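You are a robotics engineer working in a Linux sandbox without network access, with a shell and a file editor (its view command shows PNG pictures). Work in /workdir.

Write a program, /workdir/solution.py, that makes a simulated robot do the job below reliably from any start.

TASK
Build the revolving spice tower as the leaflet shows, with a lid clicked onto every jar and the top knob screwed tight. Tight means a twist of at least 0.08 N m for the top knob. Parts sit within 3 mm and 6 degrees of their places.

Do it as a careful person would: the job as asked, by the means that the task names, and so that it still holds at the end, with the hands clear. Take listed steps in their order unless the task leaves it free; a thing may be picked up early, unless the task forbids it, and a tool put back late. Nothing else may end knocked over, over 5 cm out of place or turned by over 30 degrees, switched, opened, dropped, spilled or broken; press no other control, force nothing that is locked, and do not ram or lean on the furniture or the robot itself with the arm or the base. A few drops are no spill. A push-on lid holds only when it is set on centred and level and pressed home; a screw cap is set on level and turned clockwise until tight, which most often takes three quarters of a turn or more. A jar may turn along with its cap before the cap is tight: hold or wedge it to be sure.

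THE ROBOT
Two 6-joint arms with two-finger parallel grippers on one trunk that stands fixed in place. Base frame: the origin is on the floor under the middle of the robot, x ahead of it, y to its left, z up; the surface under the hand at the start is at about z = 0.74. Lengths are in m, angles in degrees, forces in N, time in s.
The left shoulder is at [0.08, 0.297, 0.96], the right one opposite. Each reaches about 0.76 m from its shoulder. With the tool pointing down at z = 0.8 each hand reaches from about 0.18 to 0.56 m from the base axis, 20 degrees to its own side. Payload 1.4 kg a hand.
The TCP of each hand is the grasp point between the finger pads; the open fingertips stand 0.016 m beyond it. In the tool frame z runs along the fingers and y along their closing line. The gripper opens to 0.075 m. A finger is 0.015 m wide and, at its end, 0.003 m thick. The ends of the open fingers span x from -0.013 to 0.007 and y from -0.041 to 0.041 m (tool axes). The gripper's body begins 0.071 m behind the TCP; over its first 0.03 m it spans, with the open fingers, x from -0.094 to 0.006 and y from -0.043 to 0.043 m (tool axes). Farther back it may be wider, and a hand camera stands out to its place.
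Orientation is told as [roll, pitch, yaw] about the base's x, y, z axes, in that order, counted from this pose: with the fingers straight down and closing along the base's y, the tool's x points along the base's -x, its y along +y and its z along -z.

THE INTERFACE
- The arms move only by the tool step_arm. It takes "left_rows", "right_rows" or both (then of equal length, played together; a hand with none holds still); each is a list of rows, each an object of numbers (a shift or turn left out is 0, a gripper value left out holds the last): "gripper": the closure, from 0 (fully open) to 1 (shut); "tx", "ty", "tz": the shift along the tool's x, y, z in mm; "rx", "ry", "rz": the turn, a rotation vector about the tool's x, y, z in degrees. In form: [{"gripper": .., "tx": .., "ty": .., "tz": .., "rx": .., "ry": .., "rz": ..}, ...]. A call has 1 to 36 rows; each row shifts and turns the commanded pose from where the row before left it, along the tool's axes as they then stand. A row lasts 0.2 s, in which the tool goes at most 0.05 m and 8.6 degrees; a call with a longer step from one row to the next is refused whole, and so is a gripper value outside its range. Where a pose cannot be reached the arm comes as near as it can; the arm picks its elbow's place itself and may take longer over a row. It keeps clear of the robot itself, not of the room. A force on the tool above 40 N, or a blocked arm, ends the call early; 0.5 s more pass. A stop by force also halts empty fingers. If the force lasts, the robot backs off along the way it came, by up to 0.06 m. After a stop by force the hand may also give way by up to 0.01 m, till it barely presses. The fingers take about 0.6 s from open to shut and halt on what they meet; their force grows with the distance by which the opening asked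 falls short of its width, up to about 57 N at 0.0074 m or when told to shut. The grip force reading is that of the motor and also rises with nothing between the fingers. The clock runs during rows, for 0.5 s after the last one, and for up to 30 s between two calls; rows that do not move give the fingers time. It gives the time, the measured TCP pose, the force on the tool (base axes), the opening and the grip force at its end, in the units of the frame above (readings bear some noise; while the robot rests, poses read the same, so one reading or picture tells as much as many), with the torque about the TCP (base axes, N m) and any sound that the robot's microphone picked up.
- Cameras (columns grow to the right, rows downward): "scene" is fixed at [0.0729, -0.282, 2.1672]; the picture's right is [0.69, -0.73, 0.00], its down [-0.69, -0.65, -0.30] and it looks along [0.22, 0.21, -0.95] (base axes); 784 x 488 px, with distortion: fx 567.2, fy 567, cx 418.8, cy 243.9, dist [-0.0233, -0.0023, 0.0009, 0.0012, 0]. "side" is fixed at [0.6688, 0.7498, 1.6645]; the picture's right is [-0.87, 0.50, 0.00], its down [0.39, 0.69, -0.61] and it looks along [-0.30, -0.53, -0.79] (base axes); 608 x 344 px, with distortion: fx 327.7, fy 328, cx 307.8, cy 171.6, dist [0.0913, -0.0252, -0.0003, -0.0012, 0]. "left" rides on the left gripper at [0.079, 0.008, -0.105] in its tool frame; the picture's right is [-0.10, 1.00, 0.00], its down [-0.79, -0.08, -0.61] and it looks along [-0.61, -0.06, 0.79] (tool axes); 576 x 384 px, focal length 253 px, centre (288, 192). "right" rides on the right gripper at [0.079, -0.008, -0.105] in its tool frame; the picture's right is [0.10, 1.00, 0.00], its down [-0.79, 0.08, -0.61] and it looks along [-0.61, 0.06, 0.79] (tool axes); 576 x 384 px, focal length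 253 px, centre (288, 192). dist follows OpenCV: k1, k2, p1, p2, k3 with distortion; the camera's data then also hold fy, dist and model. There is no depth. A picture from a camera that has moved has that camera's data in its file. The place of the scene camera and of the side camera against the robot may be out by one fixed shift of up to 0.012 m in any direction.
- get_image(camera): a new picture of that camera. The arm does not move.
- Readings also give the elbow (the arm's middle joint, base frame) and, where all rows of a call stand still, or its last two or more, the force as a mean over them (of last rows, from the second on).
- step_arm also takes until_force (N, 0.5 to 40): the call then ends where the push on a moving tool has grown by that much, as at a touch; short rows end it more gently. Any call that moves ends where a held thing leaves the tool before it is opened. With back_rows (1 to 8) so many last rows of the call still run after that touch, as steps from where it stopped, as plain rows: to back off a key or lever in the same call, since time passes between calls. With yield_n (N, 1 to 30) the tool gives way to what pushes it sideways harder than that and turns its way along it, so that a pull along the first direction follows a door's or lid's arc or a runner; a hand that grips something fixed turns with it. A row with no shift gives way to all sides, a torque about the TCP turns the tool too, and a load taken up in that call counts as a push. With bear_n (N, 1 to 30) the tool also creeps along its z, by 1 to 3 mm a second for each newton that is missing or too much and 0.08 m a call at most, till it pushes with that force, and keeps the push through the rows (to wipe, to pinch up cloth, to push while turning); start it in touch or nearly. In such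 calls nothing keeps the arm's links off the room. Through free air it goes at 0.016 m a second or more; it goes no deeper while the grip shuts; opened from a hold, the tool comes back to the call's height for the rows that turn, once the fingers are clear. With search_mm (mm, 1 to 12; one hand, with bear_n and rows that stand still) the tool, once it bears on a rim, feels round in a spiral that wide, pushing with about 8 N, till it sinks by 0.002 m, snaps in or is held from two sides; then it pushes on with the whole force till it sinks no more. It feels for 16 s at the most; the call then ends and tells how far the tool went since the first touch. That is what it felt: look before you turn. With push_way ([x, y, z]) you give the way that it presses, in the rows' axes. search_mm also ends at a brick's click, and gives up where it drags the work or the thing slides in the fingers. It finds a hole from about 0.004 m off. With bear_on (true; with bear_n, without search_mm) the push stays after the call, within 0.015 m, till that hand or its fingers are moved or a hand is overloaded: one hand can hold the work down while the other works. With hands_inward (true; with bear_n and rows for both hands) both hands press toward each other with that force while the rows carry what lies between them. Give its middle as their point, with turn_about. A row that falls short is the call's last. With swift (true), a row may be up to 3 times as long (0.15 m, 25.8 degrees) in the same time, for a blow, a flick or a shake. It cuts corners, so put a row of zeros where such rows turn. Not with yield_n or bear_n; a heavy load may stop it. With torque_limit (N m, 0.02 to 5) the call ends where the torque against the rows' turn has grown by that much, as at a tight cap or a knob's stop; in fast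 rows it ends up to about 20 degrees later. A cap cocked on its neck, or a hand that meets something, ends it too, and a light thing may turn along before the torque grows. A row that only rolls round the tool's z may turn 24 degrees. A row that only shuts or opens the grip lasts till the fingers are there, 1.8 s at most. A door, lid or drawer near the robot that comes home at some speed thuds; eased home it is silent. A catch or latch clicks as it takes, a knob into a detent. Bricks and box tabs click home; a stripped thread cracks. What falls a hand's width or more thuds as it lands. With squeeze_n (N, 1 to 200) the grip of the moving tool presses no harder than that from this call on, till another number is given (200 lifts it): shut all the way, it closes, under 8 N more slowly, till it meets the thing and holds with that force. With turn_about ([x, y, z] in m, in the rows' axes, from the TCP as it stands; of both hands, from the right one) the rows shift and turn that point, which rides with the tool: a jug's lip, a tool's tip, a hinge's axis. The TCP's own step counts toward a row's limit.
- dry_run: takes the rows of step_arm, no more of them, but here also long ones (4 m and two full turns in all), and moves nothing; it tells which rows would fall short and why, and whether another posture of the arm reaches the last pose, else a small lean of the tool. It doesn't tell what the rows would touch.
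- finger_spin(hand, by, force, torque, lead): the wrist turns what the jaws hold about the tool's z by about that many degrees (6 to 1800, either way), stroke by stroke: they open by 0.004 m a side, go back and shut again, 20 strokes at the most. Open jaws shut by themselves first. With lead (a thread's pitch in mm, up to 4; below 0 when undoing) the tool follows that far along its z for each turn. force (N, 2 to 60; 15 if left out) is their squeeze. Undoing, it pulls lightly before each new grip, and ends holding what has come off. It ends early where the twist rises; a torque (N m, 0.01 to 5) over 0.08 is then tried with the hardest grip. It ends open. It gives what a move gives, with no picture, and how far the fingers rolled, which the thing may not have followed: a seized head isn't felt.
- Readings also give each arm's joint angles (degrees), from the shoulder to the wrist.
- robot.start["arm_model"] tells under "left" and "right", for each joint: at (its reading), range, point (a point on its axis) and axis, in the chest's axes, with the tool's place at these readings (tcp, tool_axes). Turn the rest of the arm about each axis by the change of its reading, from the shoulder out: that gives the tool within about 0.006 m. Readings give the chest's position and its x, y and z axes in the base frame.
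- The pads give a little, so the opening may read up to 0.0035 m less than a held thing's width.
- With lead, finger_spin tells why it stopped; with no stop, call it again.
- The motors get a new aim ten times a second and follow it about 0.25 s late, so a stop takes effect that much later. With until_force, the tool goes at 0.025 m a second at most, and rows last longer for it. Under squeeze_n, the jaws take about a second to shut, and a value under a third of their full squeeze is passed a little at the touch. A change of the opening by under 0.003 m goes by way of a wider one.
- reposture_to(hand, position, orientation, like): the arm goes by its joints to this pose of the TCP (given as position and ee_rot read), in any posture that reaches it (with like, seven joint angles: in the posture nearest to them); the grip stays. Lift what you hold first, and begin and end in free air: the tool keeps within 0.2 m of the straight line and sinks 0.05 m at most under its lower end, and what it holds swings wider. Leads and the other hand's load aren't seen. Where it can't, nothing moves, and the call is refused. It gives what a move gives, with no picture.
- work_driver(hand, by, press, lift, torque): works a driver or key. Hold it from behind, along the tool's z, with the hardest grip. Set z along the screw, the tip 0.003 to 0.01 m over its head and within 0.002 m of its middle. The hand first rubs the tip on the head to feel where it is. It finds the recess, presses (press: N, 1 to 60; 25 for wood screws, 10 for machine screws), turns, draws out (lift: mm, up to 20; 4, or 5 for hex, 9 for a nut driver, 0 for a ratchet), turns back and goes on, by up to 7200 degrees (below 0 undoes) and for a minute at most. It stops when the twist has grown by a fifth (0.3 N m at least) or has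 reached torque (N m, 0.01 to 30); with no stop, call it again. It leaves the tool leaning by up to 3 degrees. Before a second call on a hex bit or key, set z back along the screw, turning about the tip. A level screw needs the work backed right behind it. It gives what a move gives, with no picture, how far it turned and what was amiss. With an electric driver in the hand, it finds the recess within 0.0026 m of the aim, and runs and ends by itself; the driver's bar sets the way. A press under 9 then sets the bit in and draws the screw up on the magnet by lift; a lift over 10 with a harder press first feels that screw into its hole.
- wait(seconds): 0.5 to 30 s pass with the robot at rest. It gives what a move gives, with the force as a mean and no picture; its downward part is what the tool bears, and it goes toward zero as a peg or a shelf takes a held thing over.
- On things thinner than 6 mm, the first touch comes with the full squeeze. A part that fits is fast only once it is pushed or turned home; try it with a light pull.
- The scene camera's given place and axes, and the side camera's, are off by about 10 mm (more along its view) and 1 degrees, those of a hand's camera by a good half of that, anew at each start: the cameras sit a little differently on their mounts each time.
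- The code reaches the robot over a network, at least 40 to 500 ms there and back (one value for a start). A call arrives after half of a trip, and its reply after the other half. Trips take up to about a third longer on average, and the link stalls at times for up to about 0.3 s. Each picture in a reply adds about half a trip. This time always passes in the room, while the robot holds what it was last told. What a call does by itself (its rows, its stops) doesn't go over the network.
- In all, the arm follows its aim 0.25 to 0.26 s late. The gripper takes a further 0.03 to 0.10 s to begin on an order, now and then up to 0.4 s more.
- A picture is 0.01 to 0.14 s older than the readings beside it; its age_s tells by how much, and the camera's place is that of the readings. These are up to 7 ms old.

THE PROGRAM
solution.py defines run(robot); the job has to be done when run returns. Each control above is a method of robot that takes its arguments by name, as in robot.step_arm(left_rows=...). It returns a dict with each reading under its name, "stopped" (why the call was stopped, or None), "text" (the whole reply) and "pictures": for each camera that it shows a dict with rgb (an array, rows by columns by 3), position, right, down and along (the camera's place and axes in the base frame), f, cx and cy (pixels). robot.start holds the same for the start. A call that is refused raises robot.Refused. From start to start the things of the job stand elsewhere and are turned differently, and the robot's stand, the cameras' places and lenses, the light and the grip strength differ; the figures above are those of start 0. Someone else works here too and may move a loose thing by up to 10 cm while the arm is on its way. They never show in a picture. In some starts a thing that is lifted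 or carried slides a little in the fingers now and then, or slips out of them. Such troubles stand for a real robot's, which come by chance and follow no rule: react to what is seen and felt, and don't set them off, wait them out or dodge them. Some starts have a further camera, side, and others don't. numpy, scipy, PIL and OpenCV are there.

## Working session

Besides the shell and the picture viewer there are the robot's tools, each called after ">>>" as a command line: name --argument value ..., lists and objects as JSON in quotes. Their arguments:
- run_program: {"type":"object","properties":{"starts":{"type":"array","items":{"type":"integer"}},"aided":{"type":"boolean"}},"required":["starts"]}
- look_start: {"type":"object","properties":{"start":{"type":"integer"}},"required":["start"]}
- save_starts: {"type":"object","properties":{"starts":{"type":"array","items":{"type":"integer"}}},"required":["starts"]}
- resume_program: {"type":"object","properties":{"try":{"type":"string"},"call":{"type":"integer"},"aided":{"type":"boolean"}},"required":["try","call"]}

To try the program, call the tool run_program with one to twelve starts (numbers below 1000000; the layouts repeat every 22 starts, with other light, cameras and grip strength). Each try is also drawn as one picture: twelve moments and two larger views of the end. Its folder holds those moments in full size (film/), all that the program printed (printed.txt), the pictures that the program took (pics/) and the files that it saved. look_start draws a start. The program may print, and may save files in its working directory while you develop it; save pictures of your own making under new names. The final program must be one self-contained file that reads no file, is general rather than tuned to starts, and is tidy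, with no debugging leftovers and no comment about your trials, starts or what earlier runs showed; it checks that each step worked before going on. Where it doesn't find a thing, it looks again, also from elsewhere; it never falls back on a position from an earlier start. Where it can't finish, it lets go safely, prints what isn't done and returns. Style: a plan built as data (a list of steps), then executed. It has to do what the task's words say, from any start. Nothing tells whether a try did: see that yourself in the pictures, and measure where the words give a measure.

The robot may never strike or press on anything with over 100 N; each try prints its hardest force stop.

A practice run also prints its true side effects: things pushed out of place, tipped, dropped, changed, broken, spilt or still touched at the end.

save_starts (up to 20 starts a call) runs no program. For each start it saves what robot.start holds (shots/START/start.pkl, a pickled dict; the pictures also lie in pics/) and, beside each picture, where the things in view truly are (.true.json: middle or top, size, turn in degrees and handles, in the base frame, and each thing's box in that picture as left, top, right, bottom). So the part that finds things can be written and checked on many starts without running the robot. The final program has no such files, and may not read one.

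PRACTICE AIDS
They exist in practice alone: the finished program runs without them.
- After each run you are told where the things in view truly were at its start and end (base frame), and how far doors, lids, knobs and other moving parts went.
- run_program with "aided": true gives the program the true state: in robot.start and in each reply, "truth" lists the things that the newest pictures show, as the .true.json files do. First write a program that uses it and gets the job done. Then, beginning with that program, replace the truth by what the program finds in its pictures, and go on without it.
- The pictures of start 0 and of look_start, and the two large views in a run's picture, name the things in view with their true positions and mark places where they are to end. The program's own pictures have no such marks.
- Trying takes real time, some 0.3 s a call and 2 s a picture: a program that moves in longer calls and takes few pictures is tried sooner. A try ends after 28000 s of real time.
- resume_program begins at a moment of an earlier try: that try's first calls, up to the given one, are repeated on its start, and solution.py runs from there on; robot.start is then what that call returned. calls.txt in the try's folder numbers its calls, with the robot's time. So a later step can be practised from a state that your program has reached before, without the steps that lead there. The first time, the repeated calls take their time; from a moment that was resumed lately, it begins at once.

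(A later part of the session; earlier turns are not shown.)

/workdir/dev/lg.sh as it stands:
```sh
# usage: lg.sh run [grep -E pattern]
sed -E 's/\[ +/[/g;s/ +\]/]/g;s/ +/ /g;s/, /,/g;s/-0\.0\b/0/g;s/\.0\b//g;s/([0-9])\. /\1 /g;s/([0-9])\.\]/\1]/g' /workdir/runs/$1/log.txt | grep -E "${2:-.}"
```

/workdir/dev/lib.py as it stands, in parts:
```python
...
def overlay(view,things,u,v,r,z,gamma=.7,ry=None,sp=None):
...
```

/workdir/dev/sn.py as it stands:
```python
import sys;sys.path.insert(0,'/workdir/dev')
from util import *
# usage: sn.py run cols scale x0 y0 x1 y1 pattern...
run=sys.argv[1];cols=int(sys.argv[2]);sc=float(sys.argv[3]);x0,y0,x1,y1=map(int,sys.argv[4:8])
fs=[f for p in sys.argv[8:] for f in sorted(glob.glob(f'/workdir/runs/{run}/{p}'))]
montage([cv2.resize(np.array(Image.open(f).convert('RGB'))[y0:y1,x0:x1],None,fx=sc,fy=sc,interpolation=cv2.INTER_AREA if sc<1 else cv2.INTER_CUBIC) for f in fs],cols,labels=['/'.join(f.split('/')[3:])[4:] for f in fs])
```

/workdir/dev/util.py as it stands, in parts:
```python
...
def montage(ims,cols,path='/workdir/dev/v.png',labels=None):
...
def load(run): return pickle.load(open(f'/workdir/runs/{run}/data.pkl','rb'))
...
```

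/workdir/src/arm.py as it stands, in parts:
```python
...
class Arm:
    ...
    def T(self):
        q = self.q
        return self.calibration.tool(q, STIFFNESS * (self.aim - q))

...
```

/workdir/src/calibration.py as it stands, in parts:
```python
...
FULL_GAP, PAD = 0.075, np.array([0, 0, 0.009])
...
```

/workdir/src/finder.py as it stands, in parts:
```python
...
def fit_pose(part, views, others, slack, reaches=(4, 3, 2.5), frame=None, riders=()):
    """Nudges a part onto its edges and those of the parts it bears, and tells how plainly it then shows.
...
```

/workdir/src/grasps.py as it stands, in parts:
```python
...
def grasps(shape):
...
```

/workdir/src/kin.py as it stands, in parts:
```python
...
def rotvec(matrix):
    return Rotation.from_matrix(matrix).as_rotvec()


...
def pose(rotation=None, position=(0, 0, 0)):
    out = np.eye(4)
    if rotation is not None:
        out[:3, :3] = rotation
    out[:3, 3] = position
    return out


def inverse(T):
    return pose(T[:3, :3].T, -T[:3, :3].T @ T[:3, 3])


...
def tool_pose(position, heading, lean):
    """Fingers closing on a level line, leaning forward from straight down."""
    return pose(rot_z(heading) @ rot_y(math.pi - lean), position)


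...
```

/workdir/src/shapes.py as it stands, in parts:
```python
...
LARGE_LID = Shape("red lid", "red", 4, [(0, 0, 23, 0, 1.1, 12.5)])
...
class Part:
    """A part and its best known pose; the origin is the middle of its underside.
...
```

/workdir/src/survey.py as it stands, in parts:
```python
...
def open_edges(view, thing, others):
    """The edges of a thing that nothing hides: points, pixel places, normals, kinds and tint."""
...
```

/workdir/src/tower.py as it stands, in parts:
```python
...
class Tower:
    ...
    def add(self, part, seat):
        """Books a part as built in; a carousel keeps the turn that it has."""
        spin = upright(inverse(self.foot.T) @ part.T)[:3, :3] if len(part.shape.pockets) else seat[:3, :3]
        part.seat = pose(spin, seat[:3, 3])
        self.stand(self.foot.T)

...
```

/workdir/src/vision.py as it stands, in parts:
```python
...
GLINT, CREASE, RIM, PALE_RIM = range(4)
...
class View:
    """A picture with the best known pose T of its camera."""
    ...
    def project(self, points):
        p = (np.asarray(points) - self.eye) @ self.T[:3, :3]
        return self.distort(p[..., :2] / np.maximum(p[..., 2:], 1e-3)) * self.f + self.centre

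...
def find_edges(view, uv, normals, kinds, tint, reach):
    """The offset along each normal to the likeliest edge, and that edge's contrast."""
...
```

View /workdir/dev/v.png

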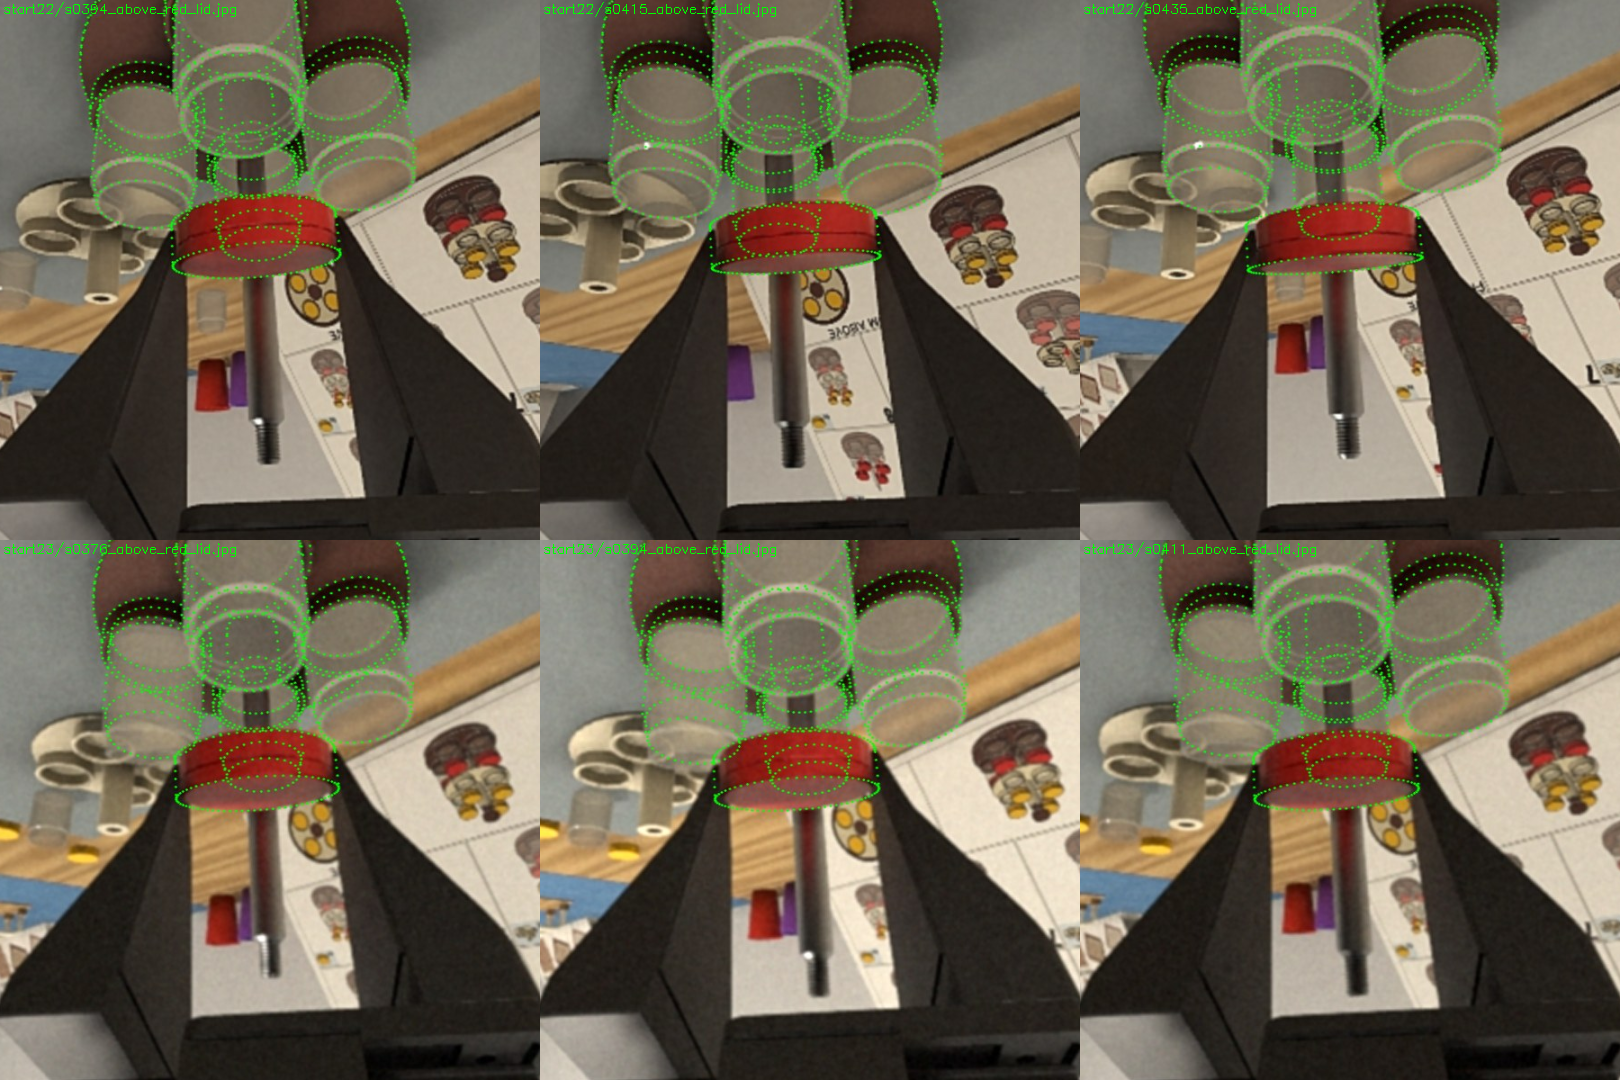

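```bash
cd /workdir && cat src/finder.py dev/lib.py dev/util.py; ls runs/016_start22/pics | tail -8; ls runs/016_start23/pics | tail -8;  ls runs/016_start32/pics | tail -20
```

```text
# ---------------------------------------------------------------- finding the parts

LEAFLET_HALF, LEAFLET_PROFILE = 0.22, ((-0.005, 0), (0.13, 0.28), (0.22, 0))

class Site:
    """The table, the mat on it and the leaflet that stands behind the mat."""

    def __init__(self, overhead, mat):
        self.mat = mat
        self.middle = mat.T[:3, 3]
        self.xs = self.middle[0] + np.arange(-0.3, 0.37, 0.004)
        self.ys = self.middle[1] + np.arange(-0.63, 0.63, 0.004)
        self.floor = grid(self.xs, self.ys, [TABLE_Z]).reshape(len(self.xs), len(self.ys), 3)
        uv = overhead.project(self.floor)
        colours, shown = sample(overhead.image, uv), overhead.shows(uv)
        wood = self.opened((warmth(colours) > 0.25) & shown, 3)
        self.front = self.near_edge(wood)
        bare = ~wood & shown
        self.leaflet = self.tent(bare & (self.floor[..., 0] > self.middle[0]) & (mat.depth(self.floor) < -0.01)
                                 & (np.abs(self.floor[..., 1] - self.middle[1]) < 0.4))
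        self.floor[..., 2] = self.ground(self.floor)

    @staticmethod
    def opened(mask, size):
        return cv2.morphologyEx(mask.astype(np.uint8), cv2.MORPH_OPEN, np.ones((size, size))) > 0

    def near_edge(self, mask):
        """The two ends of the straight side that a patch on the table turns to the robot."""
        points = np.array([(self.xs[column.argmax()], y) for column, y in zip(mask.T, self.ys) if column.any()])
        lines = zip(points[::3], points[len(points) // 3::3])
        x, y = points[max((np.abs((points - a) @ (unit(b - a)[::-1] * (1, -1))) < 0.006 for a, b in lines), key=sum)].T
        return np.stack([np.polyval(np.polyfit(y, x, 1), y[[0, -1]]), y[[0, -1]]], 1)

    def tent(self, pale):
        """The leaflet's frame: x runs backward from the middle of its lower edge."""
        patches = cv2.findContours(np.uint8(self.opened(pale, 3)), cv2.RETR_EXTERNAL, cv2.CHAIN_APPROX_SIMPLE)[0]
        if not patches or cv2.contourArea(paper := max(patches, key=cv2.contourArea)) < 500:
            return pose(None, (*self.middle[:2] + (0.19, 0), TABLE_Z))
        a, b = self.near_edge(cv2.fillConvexPoly(np.zeros(pale.shape, np.uint8), cv2.convexHull(paper), 1))
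        return pose(rot_z(math.atan2(a[0] - b[0], b[1] - a[1])), (*(a + b) / 2, TABLE_Z))

    def cover_leaflet(self, view):
        corners = apply(self.leaflet, [(x, y * LEAFLET_HALF, z) for x, z in LEAFLET_PROFILE for y in np.linspace(-1, 1, 9)])
        ahead = (corners - view.eye) @ view.T[:3, 2] > 0.02
        if ahead.sum() > 2:
            view.cover(corners[ahead])

    def ground(self, points):
        return np.where(self.mat.depth(points) > 0, MAT_Z, TABLE_Z)

    def behind_front(self, points):
        (x0, y0), (x1, y1) = self.front
        return points[..., 0] - x0 - (points[..., 1] - y0) * (x1 - x0) / (y1 - y0)

    def inside_table(self, points):
        return np.min([self.behind_front(points), points[..., 1] - self.ys[0], self.ys[-1] - points[..., 1]], 0)

    def postures(self, shape, middle):
        """Groups of poses in which a part may rest about here: standing, astride the mat's edge, on its side."""
        depth = self.mat.depth(middle)
        spins = [rot_z(a) for a in np.radians(np.arange(0, 90, 6) if len(shape.pockets) else [0])]
        levels = [MAT_Z] * int(depth > -0.025) + [TABLE_Z] * int(depth < 0.025 - shape.base)
        standing = [pose(spin, (*middle[:2], z)) for z in levels for spin in spins]
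        if -shape.base - 0.03 < depth < 0.015:
            for span in (1.05, 1.35, 1.8):
                tilt = math.asin(min((MAT_Z - TABLE_Z) / (span * shape.base), 0.5))
                R = rot(np.cross(UP, self.mat.outward(middle)) * tilt)
                place = (*middle[:2] - R[:2, 2] * shape.height / 2, TABLE_Z + shape.base * math.sin(tilt))
                standing += [pose(R @ spin, place) for spin in spins]
        yield standing
        if shape.radius < shape.height < 0.1:
            turns = [rot_z(a) @ rot_y(math.pi / 2) for a in np.radians(np.arange(0, 360, 15))]
            yield [pose(R, (*middle[:2], z + shape.radius) - R[:, 2] * shape.height / 2) for z in levels for R in turns]

    def slack(self, part):
        """Stands a part exactly upright where it must be, and tells how its pose is still free."""
        spin = 1 if len(part.shape.pockets) else FIRM
        depth = self.mat.depth(part.place)
        if part.axis[2] > math.cos(0.003 / part.shape.base) and not -part.shape.base + 0.004 < depth < -0.002:
            part.T = pose(upright(part.T)[:3, :3], (*part.middle[:2], MAT_Z if depth > -0.003 else TABLE_Z))
            return 1, 1, FIRM, FIRM, FIRM, spin
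        return 1, 1, 0.002, 0.1, 0.1, 0.1

    def share(self, view, colour):
        """For each pixel: how surely it shows a part of this colour, and whether that can be told there."""
        if colour not in ("glass", "cream"):
            return colour_share(view.image, colour), view.free
        rows, columns = view.free.shape
        coarse = view.on_plane(grid(np.arange(0.5, rows, 2), np.arange(0.5, columns, 2))[:, ::-1], MAT_Z - 0.004)
        on_mat, on_table = (cv2.resize(d.reshape(rows // 2, -1).astype(np.float32), (columns, rows))
                            for d in (self.mat.depth(coarse), self.inside_table(coarse)))
        mat, wood = (on_mat > 0.006) & (view.free > 0), (on_mat < -0.008) & (on_table > 0.004) & (view.free > 0)
        soft = cv2.GaussianBlur(view.image, (0, 0), 1.2)
        share = ramp(warmth(soft), 0.29, 0.22)
        if mat.sum() > 100:
            usual = np.median(soft[mat], 0)
            paler = np.maximum(ramp(warmth(soft) - warmth(usual), 0.015, 0.04), ramp(soft[..., 0] / usual[0], 1.3, 1.6))
            share = np.where(mat, paler, share)
        return share, (mat | wood).astype(np.float32)


def upright(T):
    """T turned the shortest way, about its origin, till its z axis points up."""
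    lean = np.cross(T[:3, 2], UP)
    return nudged(T, np.r_[0, 0, 0, unit(lean) * math.atan2(np.linalg.norm(lean), T[2, 2])])


def match(part, views, others, shifts=np.zeros((1, 3))):
    """From 0 to 1, how plainly the views show the part when it is moved by each of the shifts.

    Where a view has a map of patches, the part must also fill its patch and end where that ends.
    """
    edged, edges, filled, fills = np.zeros(len(shifts)), 1.0, 0, 0
    for view in views:
        points, _, normals, kinds, tint = open_edges(view, part, others)
        if len(points) < 8:
            continue
        weight, some = math.sqrt(len(points)), slice(None, None, len(points) // 90 + 1)
        points, normals, kinds = points[some], np.float32(normals[some]), kinds[some]
        uv = view.project(apply(part.T, points))
        if len(shifts) > 1:
            moved = np.stack([view.project(apply(part.T, points) + MM * e) - uv for e in np.eye(3)])
            uv = uv + np.tensordot(shifts / MM, moved, 1)
        uv = np.float32(uv).reshape(len(shifts), -1, 2)
        contrast = edge_contrast(view, uv, normals, kinds, tint)
        plain = (kinds == CREASE) | (kinds == PALE_RIM)
        along = normals[plain, ::-1] * np.float32([1, -1])
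        contrast[:, plain] -= edge_contrast(view, uv[:, plain], along, kinds[plain], tint)
        light = sample(view.image, uv[len(uv) // 2]).mean()
        edged += np.tanh(contrast / (1 + 0.07 * light)).mean(1) * weight
        edges += weight
        rim = (kinds >= RIM) & (points[:, 2] < 0.1)
        if view.patches is not None and rim.any():
            inner, outer = (sample(view.patches, uv[:, rim] + k * normals[rim]) for k in (-2, 3))
            filled += (inner - outer).mean(1) * weight
            fills += (np.abs(inner) + np.abs(outer)).mean(1) * weight
    return edged / edges if np.ndim(fills) == 0 else (edged / edges + filled / (fills + 8)) / 2


def slide_to_match(part, views, others, shifts):
    scores = match(part, views, others, shifts)
    part.T = shifted(part.T, shifts[scores.argmax()])
    return scores.max()


def level_shifts(span, step):
    line = np.arange(-span, span + step / 2, step)
    return grid(line, line, [0])


def fit_pose(part, views, others, slack, reaches=(4, 3, 2.5), frame=None, riders=()):
    """Nudges a part onto its edges and those of the parts it bears, and tells how plainly it then shows.

    slack is how far it may shift along, and turn about, the axes of the frame (the base's if left out).
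    """
    start, loose = part.T, np.diag(np.asarray(slack, float))
    if frame is not None:
        R = frame[:3, :3]
        loose = np.block([[R, np.cross(R.T, part.place - frame[:3, 3]).T], [0 * R, R]]) @ loose
    firmness = np.linalg.inv(loose).T @ np.linalg.inv(loose)
    for reach in reaches:
        H, g = firmness, firmness @ difference(part.T, start)
        for seen in filter(None, (sight(view, thing, others, reach) for view in views for thing in (part, *riders))):
            miss, _, J = seen.misses()
            J[:, 3:] += np.cross(seen.thing.place - part.place, J[:, :3])
            weight = 1 / (1 + (4 * miss / reach) ** 2) / seen.noise ** 2
            H, g = H + J.T * weight @ J, g + J.T * weight @ miss
        twist, pivot = -np.linalg.solve(H, g), part.place
        for thing in (part, *riders):
            thing.T = shifted(turned(thing.T, pivot, twist[3:]), twist[:3])
    return match(part, views, others)[0]


def best_views(views, place, count=5):
    showing = [view for view in views if view.shows(view.project(place[None]))[0]]
    return sorted(showing, key=lambda v: (v.camera != "scene") * np.linalg.norm(v.eye - place) / v.f[0])[:count]


def recognise(site, shapes, place, views, others):
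    """Parts of these shapes in their best poses about here, each with how plainly it shows."""
    views, results = best_views(views, place), []
    for groups in zip(*(site.postures(shape, place) for shape in shapes)):
        for shape, poses in zip(shapes, groups):
            guesses = [Part(shape, T) for T in poses]
            scores = [slide_to_match(part, views, others, level_shifts(0.02, 0.0025)) for part in guesses]
            for k in np.argsort(scores)[-3:]:
                fit_pose(guesses[k], views, others, site.slack(guesses[k]))
                results.append((fit_pose(guesses[k], views, others, site.slack(guesses[k])), guesses[k]))
        if results and max(score for score, _ in results) > CERTAIN:
            break
    return results


def hull_points(part):
    a = np.linspace(0, 2 * np.pi, 16, endpoint=False)
    return [apply(part.T, np.vstack([np.stack([x + outer * np.cos(a), y + outer * np.sin(a), z + 0 * a], 1)
                                     for z in (bottom, top)])) for x, y, outer, _, bottom, top in part.shape.tubes]


def with_patches(site, view, colour, known):
    """The view with a map: 1 on this colour where no known part explains it, -1 off it, 0 where unsure."""
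    masked, view = copy.copy(view), copy.copy(view)
    masked.free = view.free.copy()
    for corners in (c for part in known if part.in_sight(view) for c in hull_points(part)):
        masked.cover(corners)
    share, sure = site.share(masked, colour)
    view.patches = np.float32((2 * share - 1) * sure)
    return view


def likely_places(site, shape, views):
    """Where the views agree on a patch of about the shape's size, best first."""
    total, weight = 0, 0.3
    spots = site.floor + UP * min(shape.height / 2, 0.02) * (shape.radius < 0.05)
    for view in views:
        patch = sample(view.patches, view.project(spots)) * unit(view.eye - spots)[..., 2] ** 4
        total, weight = total + np.maximum(patch, 0), weight + np.abs(patch)
    disc = cv2.getStructuringElement(cv2.MORPH_ELLIPSE, (2 * int(shape.radius / 0.004) + 1,) * 2)
    heat = cv2.filter2D(total / weight * (site.inside_table(spots) > -0.01), -1, disc / disc.sum())
    heat = cv2.GaussianBlur(heat, (0, 0), 1)
    peaks = (heat == cv2.dilate(heat, disc, iterations=2)) & (heat > (0.15 if shape.radius < 0.05 else 0.4))
    return list(spots[peaks][np.argsort(-heat[peaks])])


def overlap(a, b):
    return np.linalg.norm((a.middle - b.middle)[:2]) < (a.shape.radius + b.shape.radius) * 0.8


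def find_parts(site, views, wanted, known=()):
    """Looks for one part of each shape in wanted, among the things that are not yet known."""
    found, wanted = [], list(wanted)
    for group in SEARCH_ORDER:
        shapes = [shape for shape in group if shape in wanted]
        if not shapes:
            continue
        others = [*known, *found]
        marked = [with_patches(site, view, shapes[0].colour, others) for view in views]
        places = likely_places(site, shapes[0], marked)[:sum(wanted.count(s) for s in shapes) + 3]
        results = [result for place in places for result in recognise(site, shapes, place, marked, others)]
        for score, part in sorted(results, key=lambda result: -result[0]):
            if score > PLAIN and part.shape in wanted and not any(overlap(part, p) for p in [*known, *found]):
                wanted.remove(part.shape)
                found.append(part)
    return found


PLAIN, CERTAIN = 0.45, 0.72
SEARCH_ORDER = [(LARGE_LID,), (SMALL_LID,), (FOOT, LARGE_CAROUSEL), (SMALL_CAROUSEL,), (KNOB,),
                (SMALL_JAR, LARGE_JAR, SPACER)]
from util import *
import os
for f in os.environ.get('MODS','kin shapes vision').split():
    exec(compile(open(f'/workdir/src/{f}.py').read(),f'/workdir/src/{f}.py','exec'))
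NAMES={'spice tower foot':FOOT,'large carousel':LARGE_CAROUSEL,'small carousel':SMALL_CAROUSEL,'large spice jar':LARGE_JAR,'small spice jar':SMALL_JAR,'large spice jar lid':LARGE_LID,'small spice jar lid':SMALL_LID,'spacer tube':SPACER,'top knob':KNOB}
def overlay(view,things,u,v,r,z,gamma=.7,ry=None,sp=None):
    ry=ry or r
    o=crop(view.image.clip(0,255).astype(np.uint8),u,v,r,z,gamma,ry)
    for sh,T in things:
        out=outline(sh,T,view,sp or 8/z);p,s=out[0],out[2]
        for w,k in zip(view.project(apply(T,p)),s):
            w=np.clip((w-[u-r,v-ry])*z,-9999,9999); cv2.circle(o,(int(w[0]*16),int(w[1]*16)),12,(0,255,0) if k else (0,255,255),-1,cv2.LINE_AA,4)
    return o
import sys,pickle,glob,json,numpy as np,cv2
sys.path.insert(0,'/workdir/src')
from PIL import Image
np.set_printoptions(precision=3,suppress=True,linewidth=220)
def montage(ims,cols,path='/workdir/dev/v.png',labels=None):
    h=max(i.shape[0] for i in ims);w=max(i.shape[1] for i in ims)
    rows=(len(ims)+cols-1)//cols
    W=np.zeros((rows*h,cols*w,3),np.uint8)
    for k,i in enumerate(ims):
        i=np.ascontiguousarray(np.clip(i,0,255).astype(np.uint8))
        if i.ndim==2:i=np.dstack([i]*3)
        i=i.copy()
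        if labels: cv2.putText(i,str(labels[k]),(3,13),0,0.45,(0,255,0),1)
        W[(k//cols)*h:(k//cols)*h+i.shape[0],(k%cols)*w:(k%cols)*w+i.shape[1]]=i
    Image.fromarray(W).save(path)
def crop(im,u,v,r,z,gamma=1,ry=None):
    ry=ry or r
    M=np.array([[z,0,-(u-r)*z],[0,z,-(v-ry)*z]],float)
    o=cv2.warpAffine(im,M,(int(2*r*z),int(2*ry*z)),flags=cv2.INTER_CUBIC)
    return (255*(o/255.)**gamma).astype(np.uint8)
def load(run): return pickle.load(open(f'/workdir/runs/{run}/data.pkl','rb'))
def plot(series,w=520,h=300,title='',ylim=None):
    im=np.full((h,w,3),255,np.uint8);cols=[(0,0,0),(220,0,0),(0,150,0),(0,0,220),(200,120,0),(160,0,160),(0,160,160)]
    ys=np.concatenate([s[1] for s in series]);xs=np.concatenate([s[0] for s in series]);lo,hi=ylim or (ys.min(),ys.max()+1e-9)
    f=lambda x,y:(int(35+(x-xs.min())/(np.ptp(xs)+1e-9)*(w-45)),int(h-10-(y-lo)/(hi-lo)*(h-30)))
    for y in np.linspace(lo,hi,5): cv2.line(im,f(xs.min(),y),f(xs.max(),y),(225,225,225));cv2.putText(im,'%.1f'%y,(0,f(0,y)[1]),0,.35,(0,0,0))
    for k,(x,y) in enumerate(series):
        P=[f(a,b) for a,b in zip(x,y)];cv2.polylines(im,[np.array(P)],False,cols[k%7],1,cv2.LINE_AA)
        for p in P:cv2.circle(im,p,2,cols[k%7],-1)
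    cv2.putText(im,title,(40,12),0,.45,(0,0,0));return im
194_left.json
194_left.png
199_left.json
199_left.png
211_left.json
211_left.png
223_left.json
223_left.png
205_left.json
205_left.png
211_left.json
211_left.png
222_left.json
222_left.png
234_left.json
234_left.png
235_left.json
235_left.png
241_left.json
241_left.png
247_left.json
247_left.png
260_left.json
260_left.png
272_left.json
272_left.png
283_left.json
283_left.png
291_left.json
291_left.png
298_left.json
298_left.png
305_left.json
305_left.png
313_left.json
313_left.png
```

```bash
cd /workdir && grep -n "def open_edges" -A62 src/survey.py; ls runs/016_start22/pics | tr '\n' ' ' | sed 's/[0-9a-z_]*.json//g' | tail -c 200; cat runs/016_start22/pics/199_left.json
```

```text
57:def open_edges(view, thing, others):
58-    """The edges of a thing that nothing hides: points, pixel places, normals, kinds and tint."""
59-    points, tangents, kinds, tint = thing.edges(view)
60-    world = apply(thing.T, points)
61-    uv, normals = view.normals(world, tangents @ thing.T[:3, :3].T)
62-    keep = view.shows(uv)
63-    rays = unit(world - view.eye)
64-    for other in others:
65-        if other is not thing and keep.any():
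66-            near = np.linalg.norm(np.cross(rays, other.middle - view.eye), axis=1) < other.shape.radius + other.shape.height / 2
67-            if near.any():
68-                keep[near] &= ~hidden(other.shape, other.T, world[near], view.eye, MM)
69-    return points[keep], uv[keep], normals[keep], kinds[keep], tint
70-
71-
72-def sight(view, thing, others, reach):
73-    """Finds a thing's edges within reach pixels of where they are expected; None if too few show."""
74-    if not thing.in_sight(view):
75-        return None
76-    points, uv, normals, kinds, tint = open_edges(view, thing, others)
77-    if len(points) < 8:
78-        return None
79-    offset, contrast = find_edges(view, uv, normals, kinds, tint, reach)
80-    keep = contrast > 4
81-    if keep.sum() < 8:
82-        return None
83-    noise = np.hypot(0.4, 6 / contrast[keep]) * max(1.0, keep.sum() / 40) ** 0.25
84-    return Sighting(view, thing, points[keep], (uv + offset[:, None] * normals)[keep], normals[keep], noise)
85-
86-
87-def lid_blobs(view):
88-    """The shape and pixel place of every whole blob with a lid's colour and size."""
89-    found = []
90-    for shape in (LARGE_LID, SMALL_LID):
91-        mask = (colour_share(view.image, shape.colour) > 0.5).astype(np.uint8)
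92-        mask = cv2.morphologyEx(mask, cv2.MORPH_OPEN, np.ones((3, 3)))
93-        for contour in cv2.findContours(mask, cv2.RETR_EXTERNAL, cv2.CHAIN_APPROX_NONE)[0]:
94-            uv = contour[:, 0].astype(float)
95-            if len(uv) < 20 or not view.shows(uv).all() or (view.rays(uv)[:, 2] > -0.45).any():
96-                continue
97-            flat = view.on_plane(uv, MAT_Z + 0.004)[:, :2].astype(np.float32)
98-            middle, sides, _ = cv2.minAreaRect(flat / MM)
99-            sides = np.array(sides) * MM / (2 * shape.radius)
100-            if sides.min() > 0.75 and sides.max() < 1.6 and cv2.contourArea(flat) > 1.9 * shape.radius ** 2:
101-                found.append((shape, view.project([middle[0] * MM, middle[1] * MM, MAT_Z + 0.004])))
102-    return found
103-
104-
105-def find_mat(view):
106-    """The grey mat, from the overhead view."""
107-    step = 0.003
108-    xs, ys = np.arange(0.1, 0.85, step), np.arange(-0.75, 0.75, step)
109-    uv = view.project(grid(xs, ys, [MAT_Z]).reshape(len(xs), len(ys), 3))
110-    warm = cv2.GaussianBlur(warmth(sample(view.image, uv)), (0, 0), 1)
111-    slope = np.hypot(*np.gradient(warm))
112-    best = (0, None)
113-    for limit in np.arange(-0.05, 0.25, 0.02):
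114-        mask = cv2.morphologyEx(((warm < limit) & view.shows(uv)).astype(np.uint8), cv2.MORPH_OPEN, np.ones((9, 9)))
115-        for contour in cv2.findContours(mask, cv2.RETR_EXTERNAL, cv2.CHAIN_APPROX_NONE)[0]:
116-            box = cv2.minAreaRect(contour)
117-            short, long = np.sort(box[1]) * step
118-            if 0.25 < short < 0.35 and 0.65 < long < 0.85:
119-                corners = cv2.boxPoints(box)
9_left.png  129_left.png  138_left.png  145_right.png  150_right.png  161_right.png  169_right.png  172_right.png  178_right.png  187_right.png  194_left.png  199_left.png  211_left.png  223_left.png {"position": [0.3629, 0.1938, 0.9326], "right": [0.6617, 0.7495, 0.0161], "down": [0.2687, -0.257, 0.9284], "along": [0.7, -0.61, -0.3714], "f": 253.4, "cx": 288.0, "cy": 192.0, "age_s": 0.02}
```

```bash
cd /workdir && cat > dev/h1.py <<'E'
import os;os.environ['MODS']='kin shapes vision calibration survey finder arm space grasps'
from lib import *
ims=[]
for run,fs in (('016_start22',['199','211','223']),('016_start23',['211','222','234']),('016_start32',['235','241','247'])):
    st=pickle.load(open(f'/workdir/runs/{run}/p06.pkl','rb'));a=st['arms']['left']
    for f in fs[:2]:
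        j=json.load(open(f'/workdir/runs/{run}/pics/{f}_left.json'));j['rgb']=np.array(Image.open(f'/workdir/runs/{run}/pics/{f}_left.png').convert('RGB'))
        v=View('left',j,a['gains']);v.T=a['mount']
        g=min(grasps(LARGE_LID)[:45],key=lambda g:np.abs(g.T[:3,:3]-tool_pose((0,0,0),0,math.radians(40))[:3,:3]).sum());T0=inverse(g.T)
        p=Part(LARGE_LID,T0);sc=fit_pose(p,[v],[],(.004,.001,.004,.02,.2,.02),(8,8,5,4,3,2.5),pose(None,PAD))
        pts,uv,n,k,t=open_edges(v,p,[]);off,c=find_edges(v,uv,n,k,t,3)
        grp=lambda m:np.median(off[m]).round(2) if m.any() else None
        print(run,f,round(sc,2),(inverse(T0)@p.T)[:3,3]*1e3,np.degrees(rotvec((inverse(T0)@p.T)[:3,:3])),'bottom',grp(pts[:,2]<.0012),'side',grp((pts[:,2]>.0012)&(pts[:,2]<.0124)),'toprim',grp((pts[:,2]>.0124)&(k==RIM)),'crease',grp(k==CREASE))
        u=v.project(p.middle);ims.append(overlay(v,[(LARGE_LID,p.T)],u[0],u[1],62,6,.8,34,4))
montage(ims,2)
E
cd dev && python h1.py
```

```text
016_start22 199 0.68 [ 0.077 -0.014  1.601] [-0.81  -1.055 -0.014] bottom 0.3 side -0.58 toprim -0.0 crease 2.34
016_start22 211 0.5 [ 6.477 -0.23  -1.321] [-2.044 -1.219 -0.049] bottom -1.51 side 1.5 toprim -0.0 crease -0.29
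016_start23 211 0.74 [-0.768 -0.147  2.089] [-0.532  0.073  0.   ] bottom 1.03 side -0.79 toprim -0.08 crease 0.86
016_start23 222 0.71 [-0.875 -0.068  2.138] [-0.249  0.66   0.002] bottom 0.8 side -0.94 toprim -0.22 crease 0.62
016_start32 235 0.09 [-2.16   1.17  -0.765] [-2.322  1.965  0.133] bottom -1.29 side -0.54 toprim 0.13 crease -0.12
016_start32 241 0.7 [-1.569 -0.111  1.569] [-0.116  0.631  0.001] bottom 1.18 side -0.92 toprim -0.19 crease 0.34
```

View /workdir/dev/v.png

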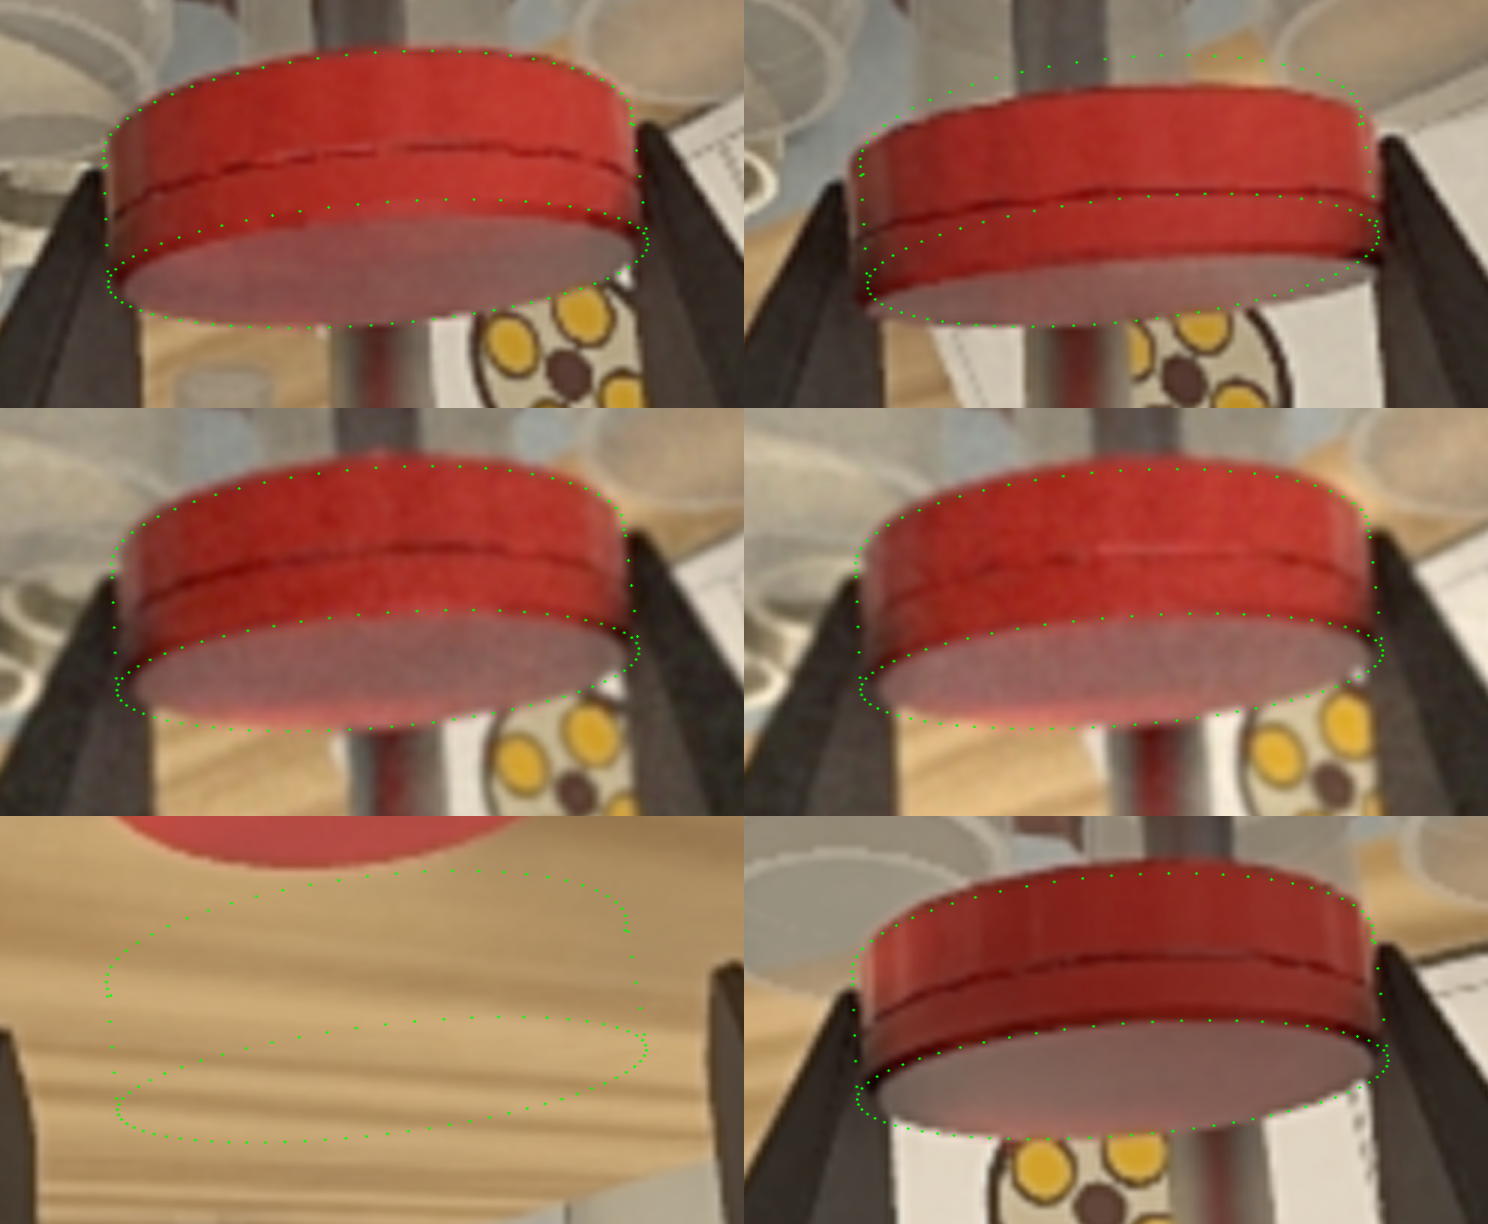

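```bash
cd /workdir && for s in 22 23 32 3; do echo == $s; bash dev/lg.sh 016_start$s "plan|held|hook| in |down|stud|shoul" | sed -n '1,/plan red/p' | cut -c1-150; done
```

```text
== 22
85 plan large carousel [0.51 0.27 0.75] [-0 -0 1] 3.231 [('left',36,36,36)]
124 held 0.399 [-0.7 -0 -0.7 -0.1 1.3 -0.2] 0.632 [-0.9 -0.1 -2.3 -0.1 3.2 0]
129 stud [-0.85 -0.33 2.91]
133 shoulder [0.35 -0.27 -5.86]
137 shoulder [0.35 -0.2 -14.08]
158 plan large jar [0.55 0.52 0.74] [-0 -0 1] 2.757 [('left',40,40,41)]
179 held 0.712 [-1.2 -0 -0.8 -0 -0.4 -0]
186 hook 0.78 [4.92 -0.52 5.05] [-1.14 -1.46 0.69]
188 in [-0.99 -1.67 5.42]
191 down [-0.05 -1.27 -0.08]
195 plan large jar [0.36 0.37 0.75] [0 0 1] 2.759 [('left',40,40,40)]
212 plan large jar [0.36 0.37 0.75] [0 0 1] 2.826 [('left',40,40,40)]
230 held 0.482 [0.2 0.1 0.5 0.1 -1.4 0] 0.567 [0.6 0 0.5 0.3 -1.7 0]
237 hook 0.76 [6.08 0.76 5.68] [-0.1 0.22 1.24]
240 in [0.85 0.92 6.01]
242 down [1.13 0.23 -0.09]
247 plan large jar [0.27 0.16 0.74] [-0 -0 1] 2.751 [('right',40,40,40)]
264 plan large jar [0.27 0.16 0.74] [-0 -0 1] 2.823 [('right',40,40,40)]
296 held 0.61 [0 0.2 0.7 0.1 -0.2 0] 0.67 [1.8 -0.2 0.6 -0.3 -2.1 -0.1]
303 hook 0.81 [6.97 1.08 8.16] [-1.65 1.19 0.95]
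306 in [-1.28 -0.62 5.91]
308 down [-0.83 -0.11 0.02]
313 plan large jar [0.27 0.25 0.74] [-0 -0 1] 2.752 [('right',40,40,40)]
331 plan large jar [0.27 0.25 0.74] [-0 -0 1] 2.781 [('right',40,40,40)]
349 held 0.584 [1.9 -0.3 0.2 -0.3 -3 -0.1]
355 hook 0.75 [6.57 -1.06 6.94] [-1.53 -0.16 1.07]
358 in [-0.34 -1.07 7.58]
361 down [1.51 -1.32 -0.05]
366 plan red lid [0.47 0.39 0.75] [-0 0 1] 2.84 [('left',40,40,40)]
== 23
71 plan large carousel [0.51 0.31 0.75] [-0 -0 1] 3.146 [('left',36,36,36)]
109 held 0.752 [0.2 -0.2 0.1 -0.1 -0.3 -0.1]
116 stud [-0.97 0.38 3.39]
120 shoulder [0.72 0.44 -2.91]
123 shoulder [1.7 -0.99 -4.45]
127 shoulder [0.75 -0.61 -11.8]
146 plan large jar [0.32 0.08 0.75] [-0 -0 1] 2.757 [('left',40,40,40)]
161 held 0.687 [0.6 0.2 -0.1 0.1 -1.1 0]
167 hook 0.79 [8.16 -0.31 6.36] [0.96 -1.11 1.26]
169 in [0.77 -0.52 6.54]
171 down [1.36 -1.58 0.68]
175 plan large jar [0.27 0.49 0.74] [-0 -0 1] 2.853 [('left',36,36,36)]
192 plan large jar [0.27 0.49 0.74] [-0 -0 1] 2.854 [('left',36,36,36)]
211 held 0.564 [-1 -0.2 0.5 -0 0.2 -0]
217 hook 0.72 [4.99 2.31 5.27] [-1.52 0.64 0.76]
219 in [-1.57 -0.03 4.27]
221 down [-1.43 -0.62 -0.1]
225 plan large jar [0.27 0.37 0.74] [-0 0 1] 3.482 [('left',36,36,36)]
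241 plan large jar [0.27 0.37 0.74] [-0 0 1] 3.566 [('left',36,36,36)]
260 held 0.511 [0.8 0 0.1 0.2 -1.9 0]
265 hook 0.68 [6.32 0.46 5.78] [-0.5 -1.28 1.76]
268 in [0.6 0.58 6.72]
270 down [1.64 0.46 0.11]
274 plan large jar [0.27 0.22 0.76] [-0.99 -0.15 -0.03] 9.187 [('left',-120,-28,-30),('left',48,-42,48)]
296 held 0.675 [-0.1 0.1 0.4 -0 0 -0]
304 plan large jar [0.4 0.31 0.77] [0 1 0] 3.469 [('left',48,-42,48)]
322 plan large jar [0.4 0.31 0.77] [0 1 0] 3.558 [('left',48,-42,48)]
345 held 0.522 [0.2 0 -0 0.3 -1.7 0.1]
350 hook 1.02 [5.12 -0.04 5.39] [-1.42 -0.36 -0.83]
353 in [-1.69 -0.71 5.47]
355 down [-0.8 -0.66 1.37]
358 plan red lid [0.35 0.53 0.74] [0 0 1] 2.853 [('left',40,40,40)]
== 32
70 plan large carousel [0.48 0.32 0.75] [-0 -0 1] 3.216 [('left',36,36,36)]
106 held 0.749 [1.2 -0.2 0.2 0.1 -0.5 -0.2]
113 stud [-1.14 -1.63 1.59]
116 shoulder [0.58 -0.65 -5.15]
120 shoulder [0.9 -0.11 -12.93]
139 plan large jar [0.57 0.45 0.75] [0.29 -0.01 0.96] 2.891 [('left',40,24,40)]
158 held 0.77 [-1.6 0.2 0 0.6 2 0.1]
163 hook 0.84 [5.89 0.32 4.57] [-0.99 -0.16 -1.22]
166 in [-1.79 0.23 4.01]
167 down [-1.01 0.61 0.14]
171 plan large jar [0.3 0.43 0.75] [0 -0 1] 2.936 [('left',36,36,36)]
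188 plan large jar [0.3 0.43 0.75] [0 -0 1] 2.941 [('left',36,36,36)]
207 held 0.584 [0.2 -0.3 1.3 -1 0.4 -0.2]
212 hook 0.72 [6.43 -1.85 5.1] [-1.25 -0.06 -0.49]
215 in [-1.67 -0.06 4.76]
216 down [-1.05 -0.11 -0.58]
220 plan large jar [0.31 0.25 0.75] [-0 -0 1] 2.788 [('right',44,44,44)]
237 plan large jar [0.31 0.25 0.75] [-0 -0 1] 2.84 [('right',40,40,40)]
259 plan large jar [0.27 0.33 0.75] [-0 -0 1] 3.224 [('right',52,52,52)]
277 held 0.386 [-2.9 -0.2 -0.4 0.2 4.5 -0] 0.563 [0.4 -0.5 2.5 -0.5 -2.8 -0.1]
289 hook 1.1 [3.89 0.02 7.28] [-1.86 1.71 0.5]
292 in [-1.22 1.2 5.3]
294 down [-0.76 -0.36 1.92]
323 plan large jar [0.36 0.29 0.75] [-0 -0 1] 2.871 [('left',36,36,36)]
345 plan large jar [0.36 0.29 0.75] [-0 -0 1] 2.871 [('left',36,36,36)]
374 plan large jar [0.36 0.29 0.75] [-0 -0 1] 2.978 [('left',36,36,36)]
388 held 0.585 [-1.2 0.2 0.5 0 1.2 -0]
393 hook 0.73 [5.88 -0.63 5.51] [-2.81 -0.39 -0.67]
395 in [-2.95 -0.78 3.23]
399 held 0.541 [1.1 0.2 -0.1 0.2 -1.3 0]
404 hook 0.69 [5.56 1.63 4.83] [-0.38 0.86 0.21]
406 in [-0.99 -0.71 5.66]
408 down [-0.3 -2.16 -0.12]
412 plan red lid [0.48 0.55 0.74] [0 0 1] 2.878 [('left',40,40,40)]
== 3
76 plan large carousel [0.48 0.23 0.75] [-0 -0 1] 3.103 [('left',36,36,36)]
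113 held 0.777 [0.4 -0.1 0.2 0.2 -0.3 -0.3]
118 stud [-1.72 0.07 2.1]
121 shoulder [0.49 -0.05 -4.07]
125 shoulder [0.54 -0.05 -11.62]
145 plan top knob [0.22 0.13 0.74] [-0 0 1] 3.323 [('right',32,32,32)]
164 plan top knob [0.22 0.13 0.74] [-0 0 1] 3.736 [('right',44,44,44)]
180 held 0.759 [-9.6 -0.5 2.4 -0.2 0.7 -0]
182 held 0.723 [-0.4 0.1 0.2 0.1 -0.3 -0]
```

```bash
cd /workdir && ls runs/016_start3/*.jpg; python dev/sn.py '016_start3' 2 1.2 280 150 900 560 's*above_top_knob.jpg' 's*hover.jpg' 's*slid.jpg'; python - <<'E'
import json,glob
d=json.load(open(glob.glob('/workdir/shots/0/pics/*scene.true.json')[0]))
d=d if isinstance(d,list) else d.get('things',d)
seen=set()
for t in d:
    n=t['name'].rstrip('0123456789 ')
    if n not in seen: seen.add(n);print({k:v for k,v in t.items() if k not in('box',)})
E
```

```text
runs/016_start3/s0113_above_large_carousel.jpg
runs/016_start3/s0145_placed_large_carousel.jpg
runs/016_start3/s0180_above_top_knob.jpg
runs/016_start3/s0182_above_top_knob.jpg
{'name': 'spice tower foot', 'centre': [0.49, 0.09, 0.838], 'size': [0.14, 0.14, 0.178], 'yaw': -90.0, 'tilt': 0, 'foot_top_z': [0.749, 0.927]}
{'name': 'large carousel', 'centre': [0.521, 0.269, 0.764], 'size': [0.146, 0.146, 0.03], 'yaw': -2.0, 'tilt': 0, 'foot_top_z': [0.749, 0.779]}
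{'name': 'large spice jar', 'centre': [0.281, 0.16, 0.767], 'size': [0.044, 0.044, 0.055], 'yaw': -78.0, 'tilt': 0, 'foot_top_z': [0.74, 0.795]}
{'name': 'small carousel', 'centre': [0.528, -0.095, 0.78], 'size': [0.13, 0.13, 0.062], 'yaw': -90.0, 'tilt': 0, 'foot_top_z': [0.749, 0.811]}
{'name': 'small spice jar', 'centre': [0.5, -0.197, 0.772], 'size': [0.036, 0.036, 0.046], 'yaw': 18.0, 'tilt': 0, 'foot_top_z': [0.749, 0.795]}
{'name': 'spacer tube', 'centre': [0.279, 0.082, 0.75], 'size': [0.022, 0.022, 0.055], 'yaw': 89.0, 'tilt': 90, 'foot_top_z': [0.736, 0.765]}
{'name': 'large spice jar lid', 'centre': [0.366, 0.567, 0.746], 'size': [0.046, 0.046, 0.013], 'yaw': -6.0, 'tilt': 0, 'foot_top_z': [0.74, 0.753]}
```

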